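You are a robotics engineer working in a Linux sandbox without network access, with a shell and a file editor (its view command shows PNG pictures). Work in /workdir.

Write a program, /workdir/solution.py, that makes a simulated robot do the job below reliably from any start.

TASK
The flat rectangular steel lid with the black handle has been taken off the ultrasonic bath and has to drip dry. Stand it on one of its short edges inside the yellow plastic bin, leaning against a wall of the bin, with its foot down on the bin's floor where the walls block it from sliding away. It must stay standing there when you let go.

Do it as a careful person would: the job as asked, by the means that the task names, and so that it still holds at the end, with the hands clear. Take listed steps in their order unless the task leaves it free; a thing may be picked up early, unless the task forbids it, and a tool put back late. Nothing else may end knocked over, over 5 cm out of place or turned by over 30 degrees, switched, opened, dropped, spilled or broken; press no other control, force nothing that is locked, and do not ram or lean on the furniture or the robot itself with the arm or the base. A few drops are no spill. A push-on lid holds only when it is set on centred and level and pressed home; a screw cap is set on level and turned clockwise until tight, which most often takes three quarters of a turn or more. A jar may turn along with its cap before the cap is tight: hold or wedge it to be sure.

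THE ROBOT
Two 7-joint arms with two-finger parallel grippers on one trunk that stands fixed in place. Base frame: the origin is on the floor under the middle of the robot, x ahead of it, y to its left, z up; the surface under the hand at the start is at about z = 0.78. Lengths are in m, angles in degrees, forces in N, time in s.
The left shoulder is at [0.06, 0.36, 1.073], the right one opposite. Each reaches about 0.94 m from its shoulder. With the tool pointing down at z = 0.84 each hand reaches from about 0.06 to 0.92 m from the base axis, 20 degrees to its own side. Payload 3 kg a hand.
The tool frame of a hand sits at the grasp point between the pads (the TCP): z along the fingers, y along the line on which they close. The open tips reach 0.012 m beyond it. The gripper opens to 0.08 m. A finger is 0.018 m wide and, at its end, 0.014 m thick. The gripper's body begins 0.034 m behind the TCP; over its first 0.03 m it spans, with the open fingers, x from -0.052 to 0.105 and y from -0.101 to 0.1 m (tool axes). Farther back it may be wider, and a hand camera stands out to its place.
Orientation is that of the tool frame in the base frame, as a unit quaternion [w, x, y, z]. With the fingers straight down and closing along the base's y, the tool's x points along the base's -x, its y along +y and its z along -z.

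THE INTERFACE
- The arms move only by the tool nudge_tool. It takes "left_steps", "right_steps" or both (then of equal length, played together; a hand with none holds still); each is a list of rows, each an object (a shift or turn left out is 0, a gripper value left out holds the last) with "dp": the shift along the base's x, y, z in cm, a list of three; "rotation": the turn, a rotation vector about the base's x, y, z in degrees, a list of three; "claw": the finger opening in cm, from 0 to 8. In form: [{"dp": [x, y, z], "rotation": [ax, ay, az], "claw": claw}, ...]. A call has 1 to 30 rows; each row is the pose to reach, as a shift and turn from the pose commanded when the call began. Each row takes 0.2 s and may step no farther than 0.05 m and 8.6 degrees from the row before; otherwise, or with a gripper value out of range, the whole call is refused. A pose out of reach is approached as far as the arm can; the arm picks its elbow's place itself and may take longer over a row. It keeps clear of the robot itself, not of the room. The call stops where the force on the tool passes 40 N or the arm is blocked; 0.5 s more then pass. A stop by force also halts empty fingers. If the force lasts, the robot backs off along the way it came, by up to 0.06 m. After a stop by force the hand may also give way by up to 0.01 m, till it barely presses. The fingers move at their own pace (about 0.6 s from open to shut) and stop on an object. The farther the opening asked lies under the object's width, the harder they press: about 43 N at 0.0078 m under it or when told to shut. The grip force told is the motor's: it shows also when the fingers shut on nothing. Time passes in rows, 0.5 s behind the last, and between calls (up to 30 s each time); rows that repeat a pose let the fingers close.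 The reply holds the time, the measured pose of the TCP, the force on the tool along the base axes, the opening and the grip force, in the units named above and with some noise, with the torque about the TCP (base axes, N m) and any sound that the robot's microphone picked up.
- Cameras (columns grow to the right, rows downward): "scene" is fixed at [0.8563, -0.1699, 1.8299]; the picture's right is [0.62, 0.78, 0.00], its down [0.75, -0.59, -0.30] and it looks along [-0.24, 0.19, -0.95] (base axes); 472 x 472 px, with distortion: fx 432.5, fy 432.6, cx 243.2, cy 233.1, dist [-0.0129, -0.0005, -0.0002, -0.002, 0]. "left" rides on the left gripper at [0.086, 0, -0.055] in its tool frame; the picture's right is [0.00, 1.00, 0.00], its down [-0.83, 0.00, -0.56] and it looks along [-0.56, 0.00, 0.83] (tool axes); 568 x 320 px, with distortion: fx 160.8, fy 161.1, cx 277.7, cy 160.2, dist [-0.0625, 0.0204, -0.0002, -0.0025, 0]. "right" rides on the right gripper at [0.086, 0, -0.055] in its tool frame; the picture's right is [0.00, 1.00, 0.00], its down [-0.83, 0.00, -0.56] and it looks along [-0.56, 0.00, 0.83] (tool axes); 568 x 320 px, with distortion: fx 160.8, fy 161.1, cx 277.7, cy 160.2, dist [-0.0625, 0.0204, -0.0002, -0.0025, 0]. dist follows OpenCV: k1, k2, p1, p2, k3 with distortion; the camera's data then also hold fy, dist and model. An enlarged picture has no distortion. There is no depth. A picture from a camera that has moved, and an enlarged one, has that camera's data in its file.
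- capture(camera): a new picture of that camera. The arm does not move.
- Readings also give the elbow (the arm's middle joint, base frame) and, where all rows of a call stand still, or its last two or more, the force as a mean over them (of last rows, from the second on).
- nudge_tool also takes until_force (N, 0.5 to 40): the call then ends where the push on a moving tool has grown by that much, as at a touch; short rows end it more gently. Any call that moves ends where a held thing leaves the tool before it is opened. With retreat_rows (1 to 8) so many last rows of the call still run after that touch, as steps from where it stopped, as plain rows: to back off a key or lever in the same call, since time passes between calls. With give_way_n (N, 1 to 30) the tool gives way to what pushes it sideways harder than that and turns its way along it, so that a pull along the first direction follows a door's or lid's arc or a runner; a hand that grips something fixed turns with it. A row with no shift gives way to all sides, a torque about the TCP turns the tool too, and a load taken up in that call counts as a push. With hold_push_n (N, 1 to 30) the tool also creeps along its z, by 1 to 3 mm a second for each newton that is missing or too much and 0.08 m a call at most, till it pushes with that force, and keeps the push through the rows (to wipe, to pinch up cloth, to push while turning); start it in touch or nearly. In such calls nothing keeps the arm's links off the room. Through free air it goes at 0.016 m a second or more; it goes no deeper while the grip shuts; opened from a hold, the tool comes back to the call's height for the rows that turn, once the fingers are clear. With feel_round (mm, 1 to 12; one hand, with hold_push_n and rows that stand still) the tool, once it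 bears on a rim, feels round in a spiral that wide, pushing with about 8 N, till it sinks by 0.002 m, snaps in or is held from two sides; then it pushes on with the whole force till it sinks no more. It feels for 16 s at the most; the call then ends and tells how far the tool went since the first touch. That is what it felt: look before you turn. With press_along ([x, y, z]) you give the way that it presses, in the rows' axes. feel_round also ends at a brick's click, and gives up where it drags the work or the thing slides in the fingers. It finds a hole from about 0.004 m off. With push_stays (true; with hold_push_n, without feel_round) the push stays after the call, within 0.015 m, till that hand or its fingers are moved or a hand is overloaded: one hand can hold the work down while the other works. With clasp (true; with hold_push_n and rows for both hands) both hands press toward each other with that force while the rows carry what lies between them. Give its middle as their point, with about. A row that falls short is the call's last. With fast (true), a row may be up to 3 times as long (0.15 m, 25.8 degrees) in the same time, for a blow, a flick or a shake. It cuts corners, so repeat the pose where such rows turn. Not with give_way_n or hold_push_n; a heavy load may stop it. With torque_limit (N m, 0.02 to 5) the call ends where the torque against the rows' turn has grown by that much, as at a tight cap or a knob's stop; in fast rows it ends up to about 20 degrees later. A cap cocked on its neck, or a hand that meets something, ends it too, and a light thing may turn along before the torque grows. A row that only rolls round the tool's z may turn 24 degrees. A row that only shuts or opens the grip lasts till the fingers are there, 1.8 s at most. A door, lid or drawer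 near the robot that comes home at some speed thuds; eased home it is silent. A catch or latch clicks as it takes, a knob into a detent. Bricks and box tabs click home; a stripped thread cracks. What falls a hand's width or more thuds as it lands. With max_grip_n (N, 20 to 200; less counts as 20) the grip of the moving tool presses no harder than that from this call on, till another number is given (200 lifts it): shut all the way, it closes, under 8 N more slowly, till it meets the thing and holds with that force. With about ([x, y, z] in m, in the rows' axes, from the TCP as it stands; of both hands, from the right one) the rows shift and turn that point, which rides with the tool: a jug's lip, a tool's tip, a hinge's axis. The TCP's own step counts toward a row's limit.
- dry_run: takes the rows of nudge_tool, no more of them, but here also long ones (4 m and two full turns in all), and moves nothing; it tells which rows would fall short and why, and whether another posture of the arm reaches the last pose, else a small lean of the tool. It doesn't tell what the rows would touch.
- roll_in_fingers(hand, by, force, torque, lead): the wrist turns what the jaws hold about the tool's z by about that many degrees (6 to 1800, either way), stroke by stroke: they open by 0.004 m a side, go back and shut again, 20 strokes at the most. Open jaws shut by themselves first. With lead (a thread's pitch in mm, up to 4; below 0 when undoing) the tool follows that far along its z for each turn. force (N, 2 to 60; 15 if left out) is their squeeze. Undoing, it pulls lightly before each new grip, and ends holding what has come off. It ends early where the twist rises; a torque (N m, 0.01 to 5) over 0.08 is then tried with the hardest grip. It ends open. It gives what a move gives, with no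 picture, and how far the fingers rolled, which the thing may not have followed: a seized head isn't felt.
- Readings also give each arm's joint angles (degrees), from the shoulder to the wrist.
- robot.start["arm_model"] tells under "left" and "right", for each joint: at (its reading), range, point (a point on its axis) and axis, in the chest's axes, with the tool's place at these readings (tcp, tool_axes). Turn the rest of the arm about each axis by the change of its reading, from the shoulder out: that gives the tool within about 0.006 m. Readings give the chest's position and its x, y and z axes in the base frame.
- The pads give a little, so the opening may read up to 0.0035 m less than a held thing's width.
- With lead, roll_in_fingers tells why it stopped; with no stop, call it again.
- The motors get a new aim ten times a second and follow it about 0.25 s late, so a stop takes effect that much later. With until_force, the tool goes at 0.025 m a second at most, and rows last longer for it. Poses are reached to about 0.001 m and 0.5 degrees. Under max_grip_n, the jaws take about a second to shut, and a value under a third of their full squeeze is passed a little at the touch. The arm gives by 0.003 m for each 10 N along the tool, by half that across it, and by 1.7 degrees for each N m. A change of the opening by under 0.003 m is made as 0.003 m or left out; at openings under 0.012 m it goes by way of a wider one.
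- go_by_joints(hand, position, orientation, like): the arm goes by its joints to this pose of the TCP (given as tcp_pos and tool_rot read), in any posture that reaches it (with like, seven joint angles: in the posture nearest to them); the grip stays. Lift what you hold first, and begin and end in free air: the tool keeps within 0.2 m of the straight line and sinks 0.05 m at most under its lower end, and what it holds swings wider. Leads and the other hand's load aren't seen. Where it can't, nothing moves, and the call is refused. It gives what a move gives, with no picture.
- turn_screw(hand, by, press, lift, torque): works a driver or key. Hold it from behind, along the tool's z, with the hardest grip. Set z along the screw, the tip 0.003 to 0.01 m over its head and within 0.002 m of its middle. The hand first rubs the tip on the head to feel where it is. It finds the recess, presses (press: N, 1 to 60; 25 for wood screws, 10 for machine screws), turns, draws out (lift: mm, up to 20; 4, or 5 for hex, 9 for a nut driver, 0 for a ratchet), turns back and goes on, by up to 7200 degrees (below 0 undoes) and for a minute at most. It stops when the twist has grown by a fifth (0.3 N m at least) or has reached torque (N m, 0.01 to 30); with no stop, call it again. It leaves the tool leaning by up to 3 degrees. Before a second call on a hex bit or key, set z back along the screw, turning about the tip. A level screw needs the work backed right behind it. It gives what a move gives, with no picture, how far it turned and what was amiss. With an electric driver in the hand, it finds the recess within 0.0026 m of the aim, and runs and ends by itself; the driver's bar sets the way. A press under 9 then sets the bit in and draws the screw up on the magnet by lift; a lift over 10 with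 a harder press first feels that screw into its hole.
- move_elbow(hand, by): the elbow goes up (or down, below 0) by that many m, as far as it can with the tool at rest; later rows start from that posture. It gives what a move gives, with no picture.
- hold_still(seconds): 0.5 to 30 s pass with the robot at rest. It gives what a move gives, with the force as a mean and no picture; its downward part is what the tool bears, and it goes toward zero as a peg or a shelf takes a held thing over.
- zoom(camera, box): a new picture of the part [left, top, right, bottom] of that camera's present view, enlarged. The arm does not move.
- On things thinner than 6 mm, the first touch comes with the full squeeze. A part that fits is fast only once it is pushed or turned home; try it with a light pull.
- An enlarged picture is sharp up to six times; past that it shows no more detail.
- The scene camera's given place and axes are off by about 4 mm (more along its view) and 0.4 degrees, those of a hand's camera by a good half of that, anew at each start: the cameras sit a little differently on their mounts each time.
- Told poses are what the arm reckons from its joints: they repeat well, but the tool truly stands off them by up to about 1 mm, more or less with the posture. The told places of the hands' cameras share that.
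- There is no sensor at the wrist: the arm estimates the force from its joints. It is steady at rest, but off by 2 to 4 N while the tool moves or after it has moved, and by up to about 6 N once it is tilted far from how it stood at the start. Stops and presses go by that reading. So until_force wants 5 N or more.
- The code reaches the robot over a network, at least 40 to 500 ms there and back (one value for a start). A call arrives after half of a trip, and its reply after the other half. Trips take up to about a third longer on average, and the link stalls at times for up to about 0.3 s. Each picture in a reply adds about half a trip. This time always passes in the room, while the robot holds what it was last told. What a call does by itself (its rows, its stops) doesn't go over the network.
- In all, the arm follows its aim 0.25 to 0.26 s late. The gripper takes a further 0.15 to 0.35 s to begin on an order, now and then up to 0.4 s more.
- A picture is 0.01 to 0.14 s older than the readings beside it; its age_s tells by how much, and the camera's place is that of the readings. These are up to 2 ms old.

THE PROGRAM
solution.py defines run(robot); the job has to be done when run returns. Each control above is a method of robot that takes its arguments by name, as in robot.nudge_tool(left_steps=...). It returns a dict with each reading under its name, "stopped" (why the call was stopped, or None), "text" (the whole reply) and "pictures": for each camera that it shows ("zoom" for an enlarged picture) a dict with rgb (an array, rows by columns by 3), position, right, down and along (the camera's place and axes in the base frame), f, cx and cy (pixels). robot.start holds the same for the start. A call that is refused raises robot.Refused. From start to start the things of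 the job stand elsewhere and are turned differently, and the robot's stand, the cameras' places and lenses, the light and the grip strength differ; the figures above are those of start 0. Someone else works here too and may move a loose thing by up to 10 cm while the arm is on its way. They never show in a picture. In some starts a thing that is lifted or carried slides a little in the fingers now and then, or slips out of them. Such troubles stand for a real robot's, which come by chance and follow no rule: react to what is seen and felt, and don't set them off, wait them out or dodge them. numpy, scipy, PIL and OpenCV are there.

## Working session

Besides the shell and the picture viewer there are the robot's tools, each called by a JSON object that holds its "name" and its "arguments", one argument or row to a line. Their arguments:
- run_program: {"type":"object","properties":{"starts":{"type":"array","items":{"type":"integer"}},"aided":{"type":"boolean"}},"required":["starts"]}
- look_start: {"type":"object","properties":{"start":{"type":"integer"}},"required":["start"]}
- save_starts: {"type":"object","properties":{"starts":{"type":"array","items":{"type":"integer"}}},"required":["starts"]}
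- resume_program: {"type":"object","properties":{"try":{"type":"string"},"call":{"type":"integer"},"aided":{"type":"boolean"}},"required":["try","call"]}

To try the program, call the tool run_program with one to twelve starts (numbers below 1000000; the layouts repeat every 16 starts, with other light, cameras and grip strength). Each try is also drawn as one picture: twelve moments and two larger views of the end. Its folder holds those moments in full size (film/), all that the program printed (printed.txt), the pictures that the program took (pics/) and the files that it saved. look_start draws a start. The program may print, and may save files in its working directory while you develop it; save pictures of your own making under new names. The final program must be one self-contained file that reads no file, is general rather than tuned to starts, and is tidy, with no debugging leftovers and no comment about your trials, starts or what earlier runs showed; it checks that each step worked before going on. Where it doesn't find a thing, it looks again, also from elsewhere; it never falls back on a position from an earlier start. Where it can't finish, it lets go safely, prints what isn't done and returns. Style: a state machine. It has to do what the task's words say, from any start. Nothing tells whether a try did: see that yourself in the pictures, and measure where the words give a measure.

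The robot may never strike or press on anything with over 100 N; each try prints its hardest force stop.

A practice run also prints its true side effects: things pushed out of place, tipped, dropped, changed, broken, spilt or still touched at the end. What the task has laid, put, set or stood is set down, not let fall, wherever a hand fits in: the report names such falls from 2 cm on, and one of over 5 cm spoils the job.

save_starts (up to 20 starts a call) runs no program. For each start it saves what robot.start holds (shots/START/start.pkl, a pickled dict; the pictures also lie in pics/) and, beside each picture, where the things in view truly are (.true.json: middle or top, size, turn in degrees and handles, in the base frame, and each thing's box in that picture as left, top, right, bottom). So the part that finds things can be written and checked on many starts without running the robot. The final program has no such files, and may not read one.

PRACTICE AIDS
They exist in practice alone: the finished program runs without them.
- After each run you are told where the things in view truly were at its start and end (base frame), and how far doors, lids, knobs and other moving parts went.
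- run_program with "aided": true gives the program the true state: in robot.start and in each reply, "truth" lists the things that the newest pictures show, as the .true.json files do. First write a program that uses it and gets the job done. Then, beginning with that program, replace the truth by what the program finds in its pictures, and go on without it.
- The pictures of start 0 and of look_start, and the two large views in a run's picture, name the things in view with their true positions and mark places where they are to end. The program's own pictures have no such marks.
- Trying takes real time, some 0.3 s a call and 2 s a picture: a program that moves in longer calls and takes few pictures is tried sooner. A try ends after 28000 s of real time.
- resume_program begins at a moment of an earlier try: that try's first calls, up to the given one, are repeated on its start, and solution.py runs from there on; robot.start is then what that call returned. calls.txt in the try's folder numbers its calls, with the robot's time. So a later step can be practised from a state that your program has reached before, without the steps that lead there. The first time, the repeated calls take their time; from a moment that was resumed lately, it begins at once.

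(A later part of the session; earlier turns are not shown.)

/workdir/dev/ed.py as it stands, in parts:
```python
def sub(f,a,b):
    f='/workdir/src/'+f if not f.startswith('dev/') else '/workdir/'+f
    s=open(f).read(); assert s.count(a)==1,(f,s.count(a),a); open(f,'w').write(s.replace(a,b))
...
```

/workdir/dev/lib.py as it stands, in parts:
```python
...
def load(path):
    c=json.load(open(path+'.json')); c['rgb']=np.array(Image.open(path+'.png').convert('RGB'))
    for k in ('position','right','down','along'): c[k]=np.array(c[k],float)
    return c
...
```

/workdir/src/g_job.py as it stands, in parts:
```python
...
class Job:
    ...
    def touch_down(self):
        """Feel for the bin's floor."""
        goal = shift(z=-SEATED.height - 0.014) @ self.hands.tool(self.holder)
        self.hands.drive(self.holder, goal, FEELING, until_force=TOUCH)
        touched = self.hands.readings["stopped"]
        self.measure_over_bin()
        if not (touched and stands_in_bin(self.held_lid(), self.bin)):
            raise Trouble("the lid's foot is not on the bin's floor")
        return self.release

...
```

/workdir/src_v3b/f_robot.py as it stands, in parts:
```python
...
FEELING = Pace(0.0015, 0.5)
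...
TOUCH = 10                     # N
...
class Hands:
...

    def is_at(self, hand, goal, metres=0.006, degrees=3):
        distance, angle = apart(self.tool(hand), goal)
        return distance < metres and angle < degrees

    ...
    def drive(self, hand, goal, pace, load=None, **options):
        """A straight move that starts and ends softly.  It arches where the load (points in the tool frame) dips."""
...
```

View /tmp/m.png

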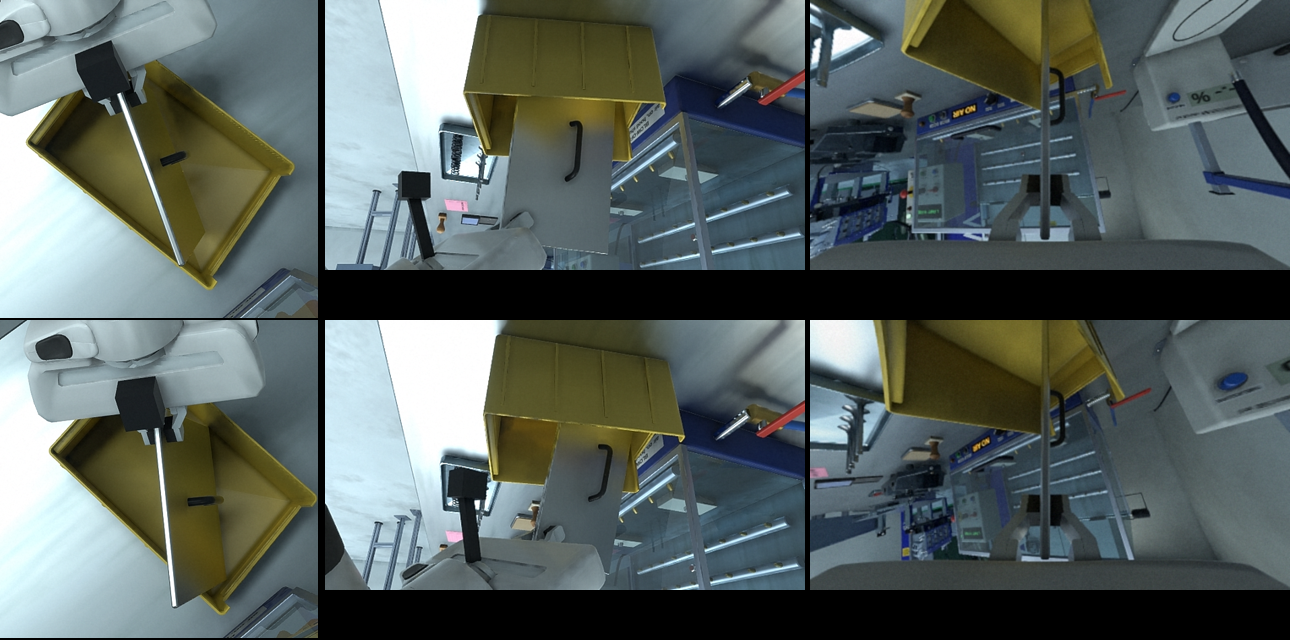

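```bash
cd /workdir && python3 - <<'EOF'
import sys; sys.path.insert(0,'dev')
from ed import *
sub('g_job.py','''        self.hands.drive(self.holder, goal, FEELING, until_force=TOUCH)
        touched = self.hands.readings["stopped"]
''','''        in_the_air = self.hands.upward_force(self.holder)
        self.hands.drive(self.holder, goal, FEELING, until_force=TOUCH)
        touched = self.hands.readings["stopped"] or self.hands.upward_force(self.holder) > in_the_air + TOUCH / 2
''')
sub('f_robot.py','''    def is_at(self''','''    def upward_force(self, hand):
        return self.readings[f"{hand}_force"][2]

    def is_at(self''')
EOF
cat src/*.py > solution.py; awk 'length>120' solution.py | wc -l; python3 -B -c "import solution"; md5sum solution.py; cp solution.py dev/solution_v5.py; diff dev/solution_v4.py solution.py
```

```text
0
8e3994c72991152280eb31862d4ce974  solution.py
1102a1103,1105
>     def upward_force(self, hand):
>         return self.readings[f"{hand}_force"][2]
> 
1345a1349
>         in_the_air = self.hands.upward_force(self.holder)
1347c1351
<         touched = self.hands.readings["stopped"]
---
>         touched = self.hands.readings["stopped"] or self.hands.upward_force(self.holder) > in_the_air + TOUCH / 2
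```

{"name": "run_program", "arguments": {
  "starts": [2060,2061,2062,2063,2064,2065,2066,2067,2068,2069,2070,2071]
}}

```text
start 2060: the program ran to its end; ended at 122 s after 70 calls; force stops 0; side effects: none; picture: runs/041_start2060/film.png
truly, at the start (base frame, m): bath lid middle [0.739, 0.288, 0.796], turned 3.0 degrees; parts bin middle [0.759, 0.036, 0.842], turned 128.0 degrees; lab beaker middle [0.78, 0.47, 0.827], turned -90.0 degrees
truly, at the end (base frame, m): bath lid middle [0.799, 0.063, 0.916], turned 81.0 degrees; parts bin middle [0.764, 0.039, 0.842], turned 127.0 degrees; valve spring middle [0.722, -0.306, 0.805], turned -90.0 degrees; valve spring middle [0.722, -0.348, 0.805], turned -50.0 degrees; valve spring middle [0.722, -0.39, 0.805], turned -10.0 degrees; valve spring middle [0.722, -0.432, 0.805], turned 30.0 degrees
truly, parts that move: tester probe slides from 0 (shut) to 110 (open) mm: 0 at the start, 0 to 0 on the way, 0 at the end; rinse water lever turns from 0 (shut) to 80 (open) degrees: 0 at the start, 0 to 0 on the way, 0 at the end; air valve lever turns from 0 (shut) to 90 (open) degrees: 0 at the start, 0 to 0 on the way, 0 at the end; measure button slides from 0 (shut) to 4 (open) mm: -0 at the start, -0 to -0 on the way, -0 at the end; air pressure selector turns from -45 (shut) to 45 (open) degrees: 45 at the start, 45 to 45 on the way, 45 at the end
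Done: the lid leans in the bin, 10 degrees from upright.

start 2061: the program ran to its end; ended at 129 s after 90 calls; force stops 0; side effects: none; picture: runs/041_start2061/film.png
truly, at the start (base frame, m): bath lid middle [0.791, 0.061, 0.796], turned -4.0 degrees; parts bin middle [0.833, -0.168, 0.842], turned 76.0 degrees
truly, at the end (base frame, m): bath lid middle [0.878, -0.176, 0.916], turned 30.0 degrees; parts bin middle [0.837, -0.164, 0.842], turned 76.0 degrees; valve spring middle [0.744, -0.38, 0.805], turned -90.0 degrees
truly, parts that move: air pressure selector turns from -45 (shut) to 45 (open) degrees: 45 at the start, 45 to 45 on the way, 45 at the end; air valve lever turns from 0 (shut) to 90 (open) degrees: 0 at the start, 0 to 0 on the way, 0 at the end; tester probe slides from 0 (shut) to 110 (open) mm: 0 at the start, 0 to 0 on the way, 0 at the end; measure button slides from 0 (shut) to 4 (open) mm: -0 at the start, -0 to -0 on the way, -0 at the end; blow-off hood turns from 0 (shut) to 105 (open) degrees: -0 at the start, -0 to -0 on the way, -0 at the end; blow-off stop button slides from 0 (shut) to 4 (open) mm: -0 at the start, -0 to -0 on the way, -0 at the end
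Setback in grasp: the lid is no longer where it lay
Done: the lid leans in the bin, 11 degrees from upright.

start 2062: the program ran to its end; ended at 112 s after 70 calls; force stops 0; side effects: none; picture: runs/041_start2062/film.png
truly, at the start (base frame, m): bath lid middle [0.724, 0.26, 0.796], turned -125.0 degrees; parts bin middle [0.812, -0.071, 0.842], turned 143.0 degrees; lab beaker middle [0.78, 0.52, 0.827], turned -90.0 degrees; tester probe middle [1.027, 0.33, 1.089], slid to 0.0 (shut 0.0, open 0.11); valve spring middle [0.722, -0.309, 0.805], turned -90.0 degrees; valve spring middle [0.722, -0.351, 0.805], turned -50.0 degrees; engine valve middle [0.78, -0.309, 0.835], turned -90.0 degrees
truly, at the end (base frame, m): bath lid middle [0.839, -0.032, 0.916], turned -170.0 degrees; parts bin middle [0.814, -0.068, 0.842], turned 143.0 degrees; valve spring middle [0.722, -0.309, 0.805], turned -90.0 degrees; valve spring middle [0.722, -0.351, 0.805], turned -50.0 degrees; valve spring middle [0.722, -0.393, 0.805], turned -10.0 degrees
truly, parts that move: tester probe slides from 0 (shut) to 110 (open) mm: 0 at the start, 0 to 0 on the way, 0 at the end; air valve lever turns from 0 (shut) to 90 (open) degrees: 0 at the start, 0 to 0 on the way, 0 at the end; measure button slides from 0 (shut) to 4 (open) mm: -0 at the start, -0 to -0 on the way, -0 at the end; blow-off hood turns from 0 (shut) to 105 (open) degrees: -0 at the start, -0 to -0 on the way, -0 at the end; air pressure selector turns from -45 (shut) to 45 (open) degrees: 45 at the start, 45 to 45 on the way, 45 at the end
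Done: the lid leans in the bin, 11 degrees from upright.

start 2063: the program ran to its end; ended at 114 s after 70 calls; force stops 0; side effects: none; picture: runs/041_start2063/film.png
truly, at the start (base frame, m): bath lid middle [0.801, 0.275, 0.796], turned 31.0 degrees; parts bin middle [0.881, -0.017, 0.842], turned -81.0 degrees; valve spring middle [0.772, -0.229, 0.805], turned -90.0 degrees; valve spring middle [0.772, -0.271, 0.805], turned -50.0 degrees; engine valve middle [0.83, -0.229, 0.835], turned -90.0 degrees; engine valve middle [0.83, -0.271, 0.835], turned -90.0 degrees; valve spring middle [0.772, -0.313, 0.805], turned -10.0 degrees; engine valve middle [0.83, -0.313, 0.835], turned -90.0 degrees; valve spring middle [0.772, -0.355, 0.805], turned 30.0 degrees; lab beaker middle [0.83, 0.52, 0.827], turned -90.0 degrees; long steel tray middle [0.8, -0.329, 0.791], turned -90.0 degrees; engine valve middle [0.83, -0.355, 0.835], turned -90.0 degrees
truly, at the end (base frame, m): bath lid middle [0.928, -0.008, 0.915], turned -35.0 degrees; parts bin middle [0.888, -0.017, 0.842], turned -81.0 degrees
truly, parts that move: measure button slides from 0 (shut) to 4 (open) mm: -0 at the start, -0 to -0 on the way, -0 at the end; tester probe slides from 0 (shut) to 110 (open) mm: 0 at the start, 0 to 0 on the way, 0 at the end; air valve lever turns from 0 (shut) to 90 (open) degrees: 0 at the start, 0 to 0 on the way, 0 at the end; blow-off hood turns from 0 (shut) to 105 (open) degrees: -0 at the start, -0 to -0 on the way, -0 at the end; air pressure selector turns from -45 (shut) to 45 (open) degrees: 45 at the start, 45 to 45 on the way, 45 at the end
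Done: the lid leans in the bin, 12 degrees from upright.

start 2064: the program ran to its end; ended at 162 s after 111 calls; force stops 0; side effects: none; picture: runs/041_start2064/film.png
truly, at the start (base frame, m): bath lid middle [0.763, 0.251, 0.796], turned -154.0 degrees; parts bin middle [0.744, -0.153, 0.842], turned 51.0 degrees; valve spring middle [0.722, -0.35, 0.805], turned -90.0 degrees; valve spring middle [0.722, -0.392, 0.805], turned -50.0 degrees; engine valve middle [0.78, -0.35, 0.835], turned -90.0 degrees; valve spring middle [0.722, -0.434, 0.805], turned -10.0 degrees; engine valve middle [0.78, -0.392, 0.835], turned -90.0 degrees; engine valve middle [0.78, -0.434, 0.835], turned -90.0 degrees; valve spring middle [0.722, -0.476, 0.805], turned 30.0 degrees; long steel tray middle [0.75, -0.45, 0.791], turned -90.0 degrees; engine valve middle [0.78, -0.476, 0.835], turned -90.0 degrees
truly, at the end (base frame, m): bath lid middle [0.704, -0.127, 0.916], turned -82.0 degrees; parts bin middle [0.738, -0.151, 0.842], turned 52.0 degrees; valve spring middle [0.722, -0.35, 0.805], turned -90.0 degrees; valve spring middle [0.722, -0.392, 0.805], turned -50.0 degrees; valve spring middle [0.722, -0.434, 0.805], turned -10.0 degrees
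truly, parts that move: measure button slides from 0 (shut) to 4 (open) mm: -0 at the start, -0 to -0 on the way, -0 at the end; tester probe slides from 0 (shut) to 110 (open) mm: 0 at the start, 0 to 0 on the way, 0 at the end; air valve lever turns from 0 (shut) to 90 (open) degrees: 0 at the start, 0 to 0 on the way, 0 at the end; rinse water lever turns from 0 (shut) to 80 (open) degrees: 0 at the start, 0 to 0 on the way, 0 at the end; air pressure selector turns from -45 (shut) to 45 (open) degrees: 45 at the start, 45 to 45 on the way, 45 at the end; blow-off hood turns from 0 (shut) to 105 (open) degrees: -0 at the start, -0 to -0 on the way, -0 at the end
Setback in hand_over: the left hand did not arrive: stopped (right hand): the held thing left the tool; the commanded pose is now the measured one
Done: the lid leans in the bin, 11 degrees from upright.

start 2065: the program ran to its end; ended at 113 s after 70 calls; force stops 0; side effects: none; picture: runs/041_start2065/film.png
truly, at the start (base frame, m): bath lid middle [0.829, 0.206, 0.796], turned 113.0 degrees; parts bin middle [0.854, -0.134, 0.842], turned 45.0 degrees; tester probe middle [1.027, 0.33, 1.089], slid to 0.0 (shut 0.0, open 0.11)
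truly, at the end (base frame, m): bath lid middle [0.821, -0.102, 0.915], turned 92.0 degrees; parts bin middle [0.852, -0.128, 0.842], turned 46.0 degrees; valve spring middle [0.722, -0.416, 0.805], turned -90.0 degrees
truly, parts that move: tester probe slides from 0 (shut) to 110 (open) mm: 0 at the start, 0 to 0 on the way, 0 at the end; air valve lever turns from 0 (shut) to 90 (open) degrees: 0 at the start, 0 to 0 on the way, 0 at the end; air pressure selector turns from -45 (shut) to 45 (open) degrees: 45 at the start, 45 to 45 on the way, 45 at the end; measure button slides from 0 (shut) to 4 (open) mm: -0 at the start, -0 to -0 on the way, -0 at the end; blow-off hood turns from 0 (shut) to 105 (open) degrees: -0 at the start, -0 to -0 on the way, -0 at the end; blow-off stop button slides from 0 (shut) to 4 (open) mm: -0 at the start, -0 to -0 on the way, -0 at the end; blow-off start button slides from 0 (shut) to 4 (open) mm: -0 at the start, -0 to -0 on the way, -0 at the end
Done: the lid leans in the bin, 12 degrees from upright.

start 2066: the program ran to its end; ended at 376 s after 231 calls; force stops 0; side effects: none; picture: runs/041_start2066/film.png
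truly, at the start (base frame, m): bath lid middle [0.895, 0.192, 0.796], turned -6.0 degrees; parts bin middle [0.854, -0.095, 0.842], turned 76.0 degrees
truly, at the end (base frame, m): bath lid middle [0.902, -0.108, 0.915], turned -57.0 degrees; parts bin middle [0.863, -0.103, 0.842], turned 78.0 degrees; valve spring middle [0.67, -0.33, 0.805], turned -90.0 degrees; valve spring middle [0.67, -0.372, 0.805], turned -50.0 degrees; valve spring middle [0.67, -0.414, 0.805], turned -10.0 degrees; engine valve middle [0.728, -0.33, 0.835], turned -90.0 degrees; engine valve middle [0.728, -0.372, 0.835], turned -90.0 degrees; valve spring middle [0.67, -0.456, 0.805], turned 30.0 degrees; engine valve middle [0.728, -0.414, 0.835], turned -90.0 degrees
truly, parts that move: measure button slides from 0 (shut) to 4 (open) mm: -0 at the start, -0 to -0 on the way, -0 at the end; air valve lever turns from 0 (shut) to 90 (open) degrees: 0 at the start, 0 to 0 on the way, 0 at the end; tester probe slides from 0 (shut) to 110 (open) mm: 0 at the start, 0 to 0 on the way, 0 at the end; air pressure selector turns from -45 (shut) to 45 (open) degrees: 45 at the start, 45 to 45 on the way, 45 at the end; blow-off hood turns from 0 (shut) to 105 (open) degrees: -0 at the start, -0 to -0 on the way, -0 at the end; blow-off stop button slides from 0 (shut) to 4 (open) mm: -0 at the start, -0 to -0 on the way, -0 at the end; blow-off start button slides from 0 (shut) to 4 (open) mm: -0 at the start, -0 to -0 on the way, -0 at the end
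Setback in lift: the left hand did not arrive: stopped in row 9 (left hand): the held thing left the tool; the commanded pose is now the measured one
Setback in lift: the left hand did not arrive: stopped in row 10 (left hand): the held thing left the tool; the commanded pose is now the measured one
Setback in lift: the left hand did not arrive: stopped in row 8 (left hand): the held thing left the tool; the commanded pose is now the measured one
Setback in lift: the left hand did not arrive: stopped in row 9 (left hand): the held thing left the tool; the commanded pose is now the measured one
Setback in lift: the left hand did not arrive: stopped in row 8 (left hand): the held thing left the tool; the commanded pose is now the measured one
Setback in lift: the left hand did not arrive: stopped in row 6 (left hand): the held thing left the tool; the commanded pose is now the measured one
Setback in lift: the left hand did not arrive: stopped in row 5 (left hand): the held thing left the tool; the commanded pose is now the measured one
Done: the lid leans in the bin, 12 degrees from upright.

start 2067: the program ran to its end; ended at 96 s after 70 calls; force stops 0; side effects: none; picture: runs/041_start2067/film.png
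truly, at the start (base frame, m): bath lid middle [0.741, 0.333, 0.796], turned -6.0 degrees; parts bin middle [0.82, -0.016, 0.842], turned 140.0 degrees; lab beaker middle [0.78, 0.57, 0.827], turned -90.0 degrees; valve spring middle [0.722, -0.22, 0.805], turned -90.0 degrees
truly, at the end (base frame, m): bath lid middle [0.849, 0.021, 0.915], turned -86.0 degrees; parts bin middle [0.821, -0.008, 0.842], turned 139.0 degrees; valve spring middle [0.722, -0.262, 0.805], turned -50.0 degrees; valve spring middle [0.722, -0.304, 0.805], turned -10.0 degrees; valve spring middle [0.722, -0.22, 0.805], turned -90.0 degrees; valve spring middle [0.722, -0.346, 0.805], turned 30.0 degrees
truly, parts that move: measure button slides from 0 (shut) to 4 (open) mm: -0 at the start, -0 to -0 on the way, -0 at the end; tester probe slides from 0 (shut) to 110 (open) mm: 0 at the start, 0 to 0 on the way, 0 at the end; air valve lever turns from 0 (shut) to 90 (open) degrees: 0 at the start, 0 to 0 on the way, 0 at the end; air pressure selector turns from -45 (shut) to 45 (open) degrees: 45 at the start, 45 to 45 on the way, 45 at the end; blow-off hood turns from 0 (shut) to 105 (open) degrees: -0 at the start, -0 to -0 on the way, -0 at the end; blow-off stop button slides from 0 (shut) to 4 (open) mm: -0 at the start, -0 to -0 on the way, -0 at the end
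Done: the lid leans in the bin, 12 degrees from upright.

start 2068: the program ran to its end; ended at 132 s after 90 calls; force stops 0; side effects: none; picture: runs/041_start2068/film.png
truly, at the start (base frame, m): bath lid middle [0.742, 0.259, 0.796], turned -96.0 degrees; parts bin middle [0.808, -0.105, 0.842], turned -111.0 degrees; valve spring middle [0.722, -0.282, 0.805], turned -90.0 degrees; valve spring middle [0.722, -0.324, 0.805], turned -50.0 degrees; engine valve middle [0.78, -0.282, 0.835], turned -90.0 degrees; valve spring middle [0.722, -0.366, 0.805], turned -10.0 degrees; engine valve middle [0.78, -0.324, 0.835], turned -90.0 degrees; engine valve middle [0.78, -0.366, 0.835], turned -90.0 degrees; valve spring middle [0.722, -0.408, 0.805], turned 30.0 degrees; engine valve middle [0.78, -0.408, 0.835], turned -90.0 degrees; long steel tray middle [0.75, -0.382, 0.791], turned -90.0 degrees; felt dauber middle [0.93, -0.32, 0.813], turned -90.0 degrees
truly, at the end (base frame, m): bath lid middle [0.853, -0.126, 0.915], turned -157.0 degrees; parts bin middle [0.821, -0.108, 0.842], turned -113.0 degrees; valve spring middle [0.722, -0.282, 0.805], turned -90.0 degrees; valve spring middle [0.722, -0.324, 0.805], turned -50.0 degrees; valve spring middle [0.722, -0.366, 0.805], turned -10.0 degrees; valve spring middle [0.722, -0.408, 0.805], turned 30.0 degrees; engine valve middle [0.78, -0.282, 0.835], turned -90.0 degrees
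truly, parts that move: measure button slides from 0 (shut) to 4 (open) mm: -0 at the start, -0 to -0 on the way, -0 at the end; tester probe slides from 0 (shut) to 110 (open) mm: 0 at the start, 0 to 0 on the way, 0 at the end; air valve lever turns from 0 (shut) to 90 (open) degrees: 0 at the start, 0 to 0 on the way, 0 at the end; blow-off hood turns from 0 (shut) to 105 (open) degrees: -0 at the start, -0 to -0 on the way, -0 at the end; air pressure selector turns from -45 (shut) to 45 (open) degrees: 45 at the start, 45 to 45 on the way, 45 at the end; blow-off stop button slides from 0 (shut) to 4 (open) mm: -0 at the start, -0 to -0 on the way, -0 at the end; blow-off start button slides from 0 (shut) to 4 (open) mm: -0 at the start, -0 to -0 on the way, -0 at the end
Setback in grasp: the lid is no longer where it lay
Done: the lid leans in the bin, 13 degrees from upright.

start 2069: the program ran to its end; ended at 149 s after 93 calls; force stops 0; side effects: none; picture: runs/041_start2069/film.png
truly, at the start (base frame, m): bath lid middle [0.766, 0.263, 0.796], turned -26.0 degrees; parts bin middle [0.865, -0.022, 0.842], turned 106.0 degrees; valve spring middle [0.722, -0.279, 0.805], turned -90.0 degrees; valve spring middle [0.722, -0.321, 0.805], turned -50.0 degrees; engine valve middle [0.78, -0.279, 0.835], turned -90.0 degrees; engine valve middle [0.78, -0.321, 0.835], turned -90.0 degrees; valve spring middle [0.722, -0.363, 0.805], turned -10.0 degrees; engine valve middle [0.78, -0.363, 0.835], turned -90.0 degrees; valve spring middle [0.722, -0.405, 0.805], turned 30.0 degrees; long steel tray middle [0.75, -0.379, 0.791], turned -90.0 degrees; engine valve middle [0.78, -0.405, 0.835], turned -90.0 degrees
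truly, at the end (base frame, m): bath lid middle [0.909, -0.008, 0.915], turned -122.0 degrees; parts bin middle [0.869, -0.015, 0.842], turned 104.0 degrees; valve spring middle [0.722, -0.279, 0.805], turned -90.0 degrees; valve spring middle [0.722, -0.321, 0.805], turned -50.0 degrees; valve spring middle [0.722, -0.363, 0.805], turned -10.0 degrees; valve spring middle [0.722, -0.405, 0.805], turned 30.0 degrees
truly, parts that move: measure button slides from 0 (shut) to 4 (open) mm: -0 at the start, -0 to -0 on the way, -0 at the end; tester probe slides from 0 (shut) to 110 (open) mm: 0 at the start, 0 to 0 on the way, 0 at the end; air valve lever turns from 0 (shut) to 90 (open) degrees: 0 at the start, 0 to 0 on the way, 0 at the end; rinse water lever turns from 0 (shut) to 80 (open) degrees: 0 at the start, 0 to 0 on the way, 0 at the end; blow-off hood turns from 0 (shut) to 105 (open) degrees: -0 at the start, -0 to -0 on the way, -0 at the end; air pressure selector turns from -45 (shut) to 45 (open) degrees: 45 at the start, 45 to 45 on the way, 45 at the end
Setback in lift: the left hand did not arrive: stopped in row 9 (left hand): the held thing left the tool; the commanded pose is now the measured one
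Done: the lid leans in the bin, 12 degrees from upright.

start 2070: the program ran to its end; ended at 112 s after 70 calls; force stops 0; side effects: none; picture: runs/041_start2070/film.png
truly, at the start (base frame, m): bath lid middle [0.707, 0.297, 0.796], turned -3.0 degrees; parts bin middle [0.732, 0.05, 0.842], turned 107.0 degrees; valve spring middle [0.672, -0.227, 0.805], turned -90.0 degrees; valve spring middle [0.672, -0.269, 0.805], turned -50.0 degrees; engine valve middle [0.73, -0.227, 0.835], turned -90.0 degrees; engine valve middle [0.73, -0.269, 0.835], turned -90.0 degrees; valve spring middle [0.672, -0.311, 0.805], turned -10.0 degrees; engine valve middle [0.73, -0.311, 0.835], turned -90.0 degrees; valve spring middle [0.672, -0.353, 0.805], turned 30.0 degrees; long steel tray middle [0.7, -0.327, 0.791], turned -90.0 degrees; engine valve middle [0.73, -0.353, 0.835], turned -90.0 degrees
truly, at the end (base frame, m): bath lid middle [0.779, 0.064, 0.915], turned 59.0 degrees; parts bin middle [0.739, 0.057, 0.842], turned 104.0 degrees; valve spring middle [0.672, -0.269, 0.805], turned -50.0 degrees; valve spring middle [0.672, -0.311, 0.805], turned -10.0 degrees; valve spring middle [0.672, -0.227, 0.805], turned -90.0 degrees; valve spring middle [0.672, -0.353, 0.805], turned 30.0 degrees; engine valve middle [0.73, -0.269, 0.835], turned -90.0 degrees; engine valve middle [0.73, -0.311, 0.835], turned -90.0 degrees; engine valve middle [0.73, -0.227, 0.835], turned -90.0 degrees; engine valve middle [0.73, -0.353, 0.835], turned -90.0 degrees; long steel tray middle [0.7, -0.327, 0.791], turned -90.0 degrees
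truly, parts that move: tester probe slides from 0 (shut) to 110 (open) mm: 0 at the start, 0 to 0 on the way, 0 at the end; air valve lever turns from 0 (shut) to 90 (open) degrees: 0 at the start, 0 to 0 on the way, 0 at the end; rinse water lever turns from 0 (shut) to 80 (open) degrees: 0 at the start, 0 to 0 on the way, 0 at the end; measure button slides from 0 (shut) to 4 (open) mm: -0 at the start, -0 to -0 on the way, -0 at the end; blow-off hood turns from 0 (shut) to 105 (open) degrees: -0 at the start, -0 to -0 on the way, -0 at the end; air pressure selector turns from -45 (shut) to 45 (open) degrees: 45 at the start, 45 to 45 on the way, 45 at the end
Done: the lid leans in the bin, 12 degrees from upright.

start 2071: the program ran to its end; ended at 212 s after 140 calls; force stops 0; side effects: none; picture: runs/041_start2071/film.png
truly, at the start (base frame, m): bath lid middle [0.874, 0.094, 0.796], turned 10.0 degrees; parts bin middle [0.802, -0.139, 0.842], turned 92.0 degrees; valve spring middle [0.684, -0.38, 0.805], turned -90.0 degrees; engine valve middle [0.742, -0.38, 0.835], turned -90.0 degrees; valve spring middle [0.684, -0.422, 0.805], turned -50.0 degrees
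truly, at the end (base frame, m): bath lid middle [0.76, -0.121, 0.916], turned 40.0 degrees; parts bin middle [0.802, -0.126, 0.842], turned 86.0 degrees; valve spring middle [0.684, -0.38, 0.805], turned -90.0 degrees; valve spring middle [0.684, -0.422, 0.805], turned -50.0 degrees; engine valve middle [0.742, -0.38, 0.835], turned -90.0 degrees; valve spring middle [0.684, -0.464, 0.805], turned -10.0 degrees
truly, parts that move: measure button slides from 0 (shut) to 4 (open) mm: -0 at the start, -0 to -0 on the way, -0 at the end; air valve lever turns from 0 (shut) to 90 (open) degrees: 0 at the start, 0 to 0 on the way, 0 at the end; air pressure selector turns from -45 (shut) to 45 (open) degrees: 45 at the start, 45 to 45 on the way, 45 at the end; tester probe slides from 0 (shut) to 110 (open) mm: 0 at the start, 0 to 0 on the way, 0 at the end; blow-off hood turns from 0 (shut) to 105 (open) degrees: -0 at the start, -0 to -0 on the way, -0 at the end; blow-off stop button slides from 0 (shut) to 4 (open) mm: -0 at the start, -0 to -0 on the way, -0 at the end; blow-off start button slides from 0 (shut) to 4 (open) mm: -0 at the start, -0 to -0 on the way, -0 at the end
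Done: the lid leans in the bin, 11 degrees from upright.
```

```bash
cd /workdir && python3 -c "
from PIL import Image
W=Image.new('RGB',(1280,1800))
for i,n in enumerate((2066,2064,2071)):
    W.paste(Image.open(f'runs/041_start{n}/film.png').convert('RGB').crop((0,0,1280,600)),(0,600*i))
W.save('/tmp/m.png')
"; ls runs/041_start2066/pics | grep left.png | tr '\n' ' '
```

```text
000_left.png 004_left.png 013_left.png 019_left.png 032_left.png 041_left.png 047_left.png 060_left.png 069_left.png 075_left.png 088_left.png 097_left.png 103_left.png 115_left.png 124_left.png 130_left.png 141_left.png 150_left.png 155_left.png 167_left.png 176_left.png 181_left.png 192_left.png 200_left.png 206_left.png 214_left.png 218_left.png 229_left.png 
```

View /tmp/m.png

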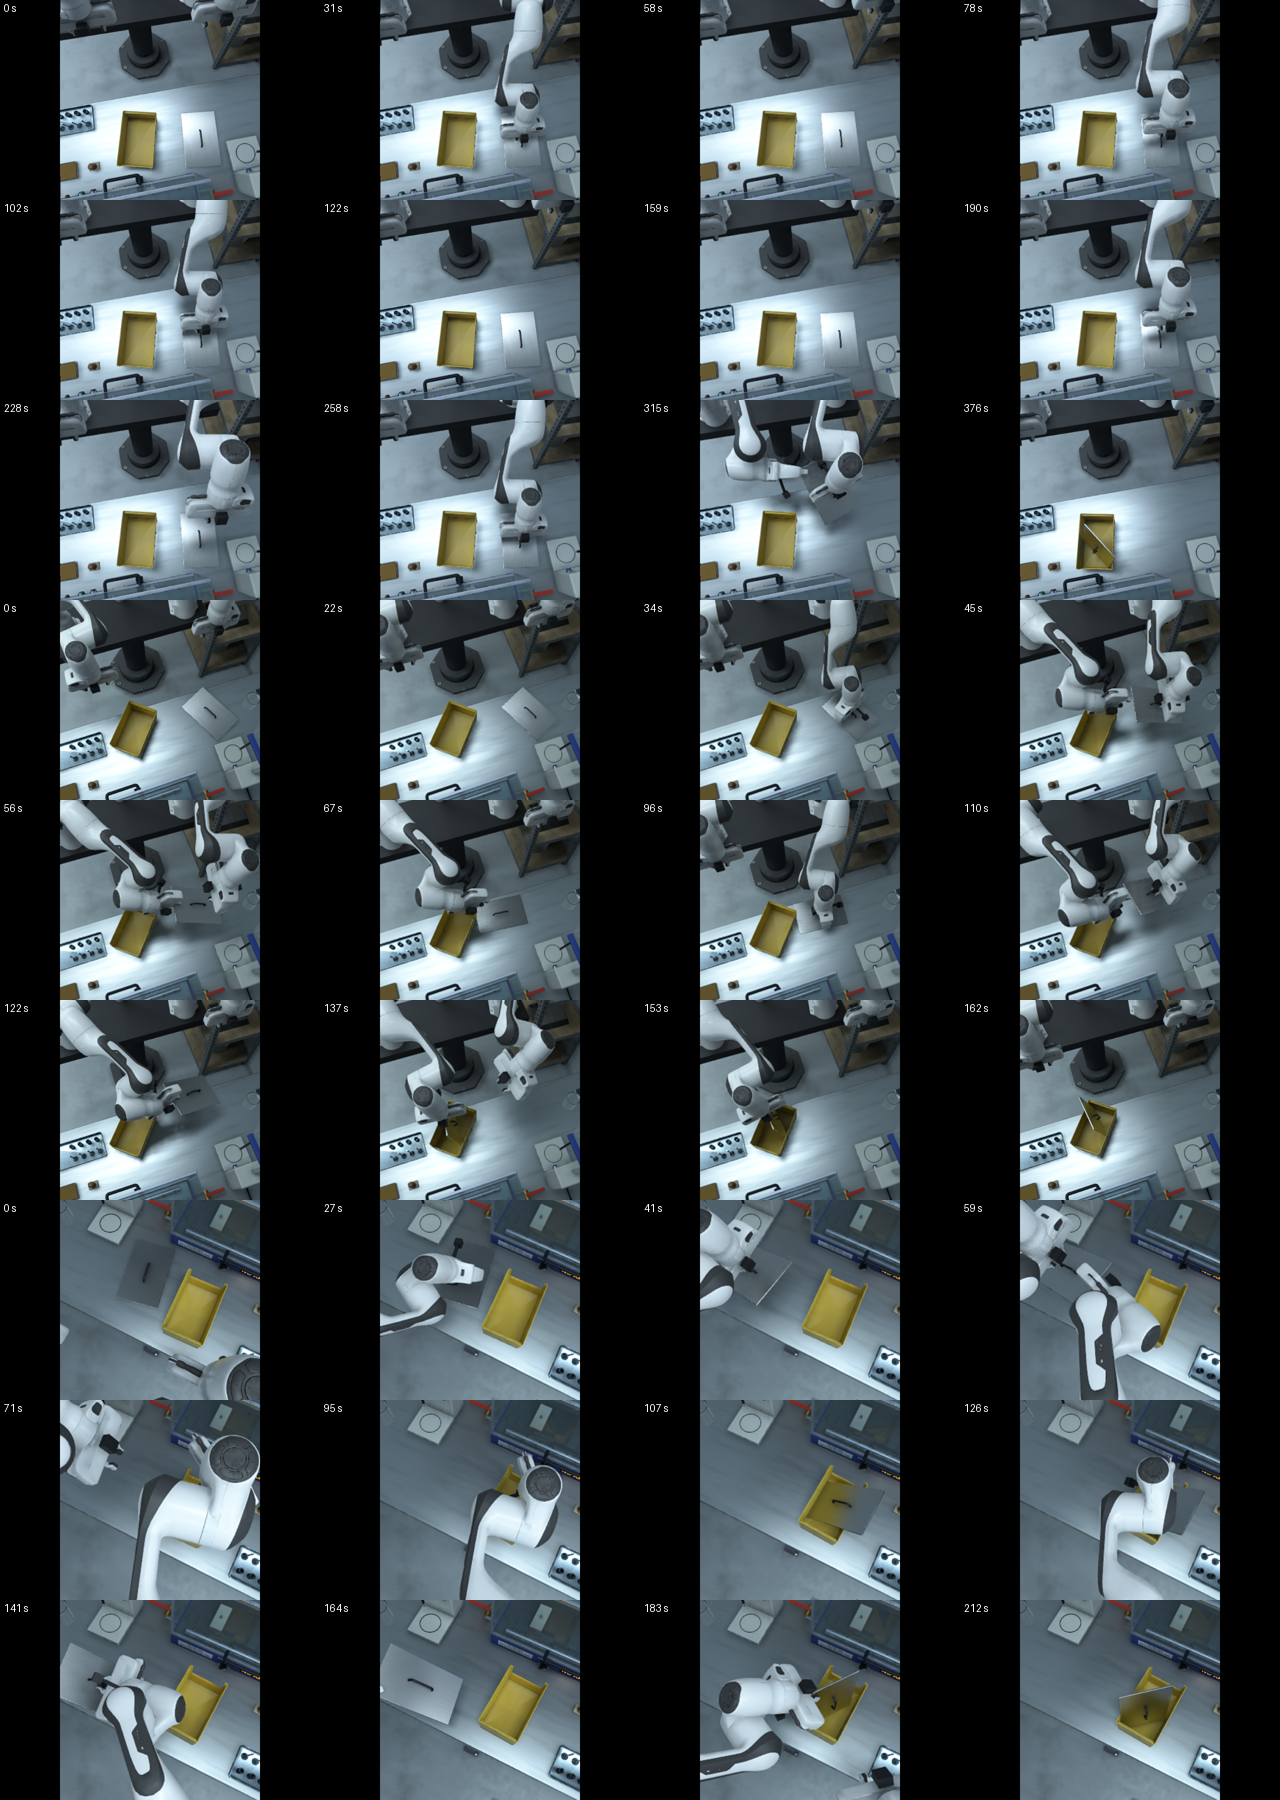

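```bash
cd /workdir && python3 -c "
from PIL import Image
import json,numpy as np
W=Image.new('RGB',(1200,520))
L=[('041_start2066',n) for n in ('019','047','075','130','181','206')]+[('039_start2050','019'),('035_start2034','019')]
import os
for i,(r,n) in enumerate(L):
    f=f'runs/{r}/pics/{n}_left'
    if not os.path.exists(f+'.png'): print('none',f,[x for x in sorted(os.listdir(f'runs/{r}/pics')) if x.endswith('left.png')][:6]); continue
    W.paste(Image.open(f+'.png').convert('RGB').crop((203,130,353,260)).resize((300,260)),((i%4)*300,(i//4)*260))
    j=json.load(open(f+'.json')); r_,d,a=map(np.array,(j['right'],j['down'],j['along']))
    x=-0.83*d-0.56*a; z=-0.56*d+0.83*a
    print(r,n,np.round(np.array(j['position'])-0.086*x+0.055*z,4),np.round(z,2))
W.save('/tmp/m.png')
"
```

```text
041_start2066 019 [0.8945 0.1902 0.8049] [ 0.4  -0.05 -0.91]
041_start2066 047 [0.8939 0.1892 0.8043] [ 0.41 -0.05 -0.91]
041_start2066 075 [0.8958 0.1884 0.8048] [ 0.4  -0.05 -0.91]
041_start2066 130 [0.8956 0.1853 0.8044] [ 0.41 -0.05 -0.91]
041_start2066 181 [0.8964 0.183  0.8043] [ 0.4  -0.06 -0.91]
041_start2066 206 [0.8952 0.1824 0.8039] [ 0.41 -0.06 -0.91]
none runs/039_start2050/pics/019_left ['000_left.png', '003_left.png', '012_left.png', '018_left.png', '026_left.png', '031_left.png']
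035_start2034 019 [0.8946 0.1942 0.8046] [ 0.41 -0.04 -0.91]
```

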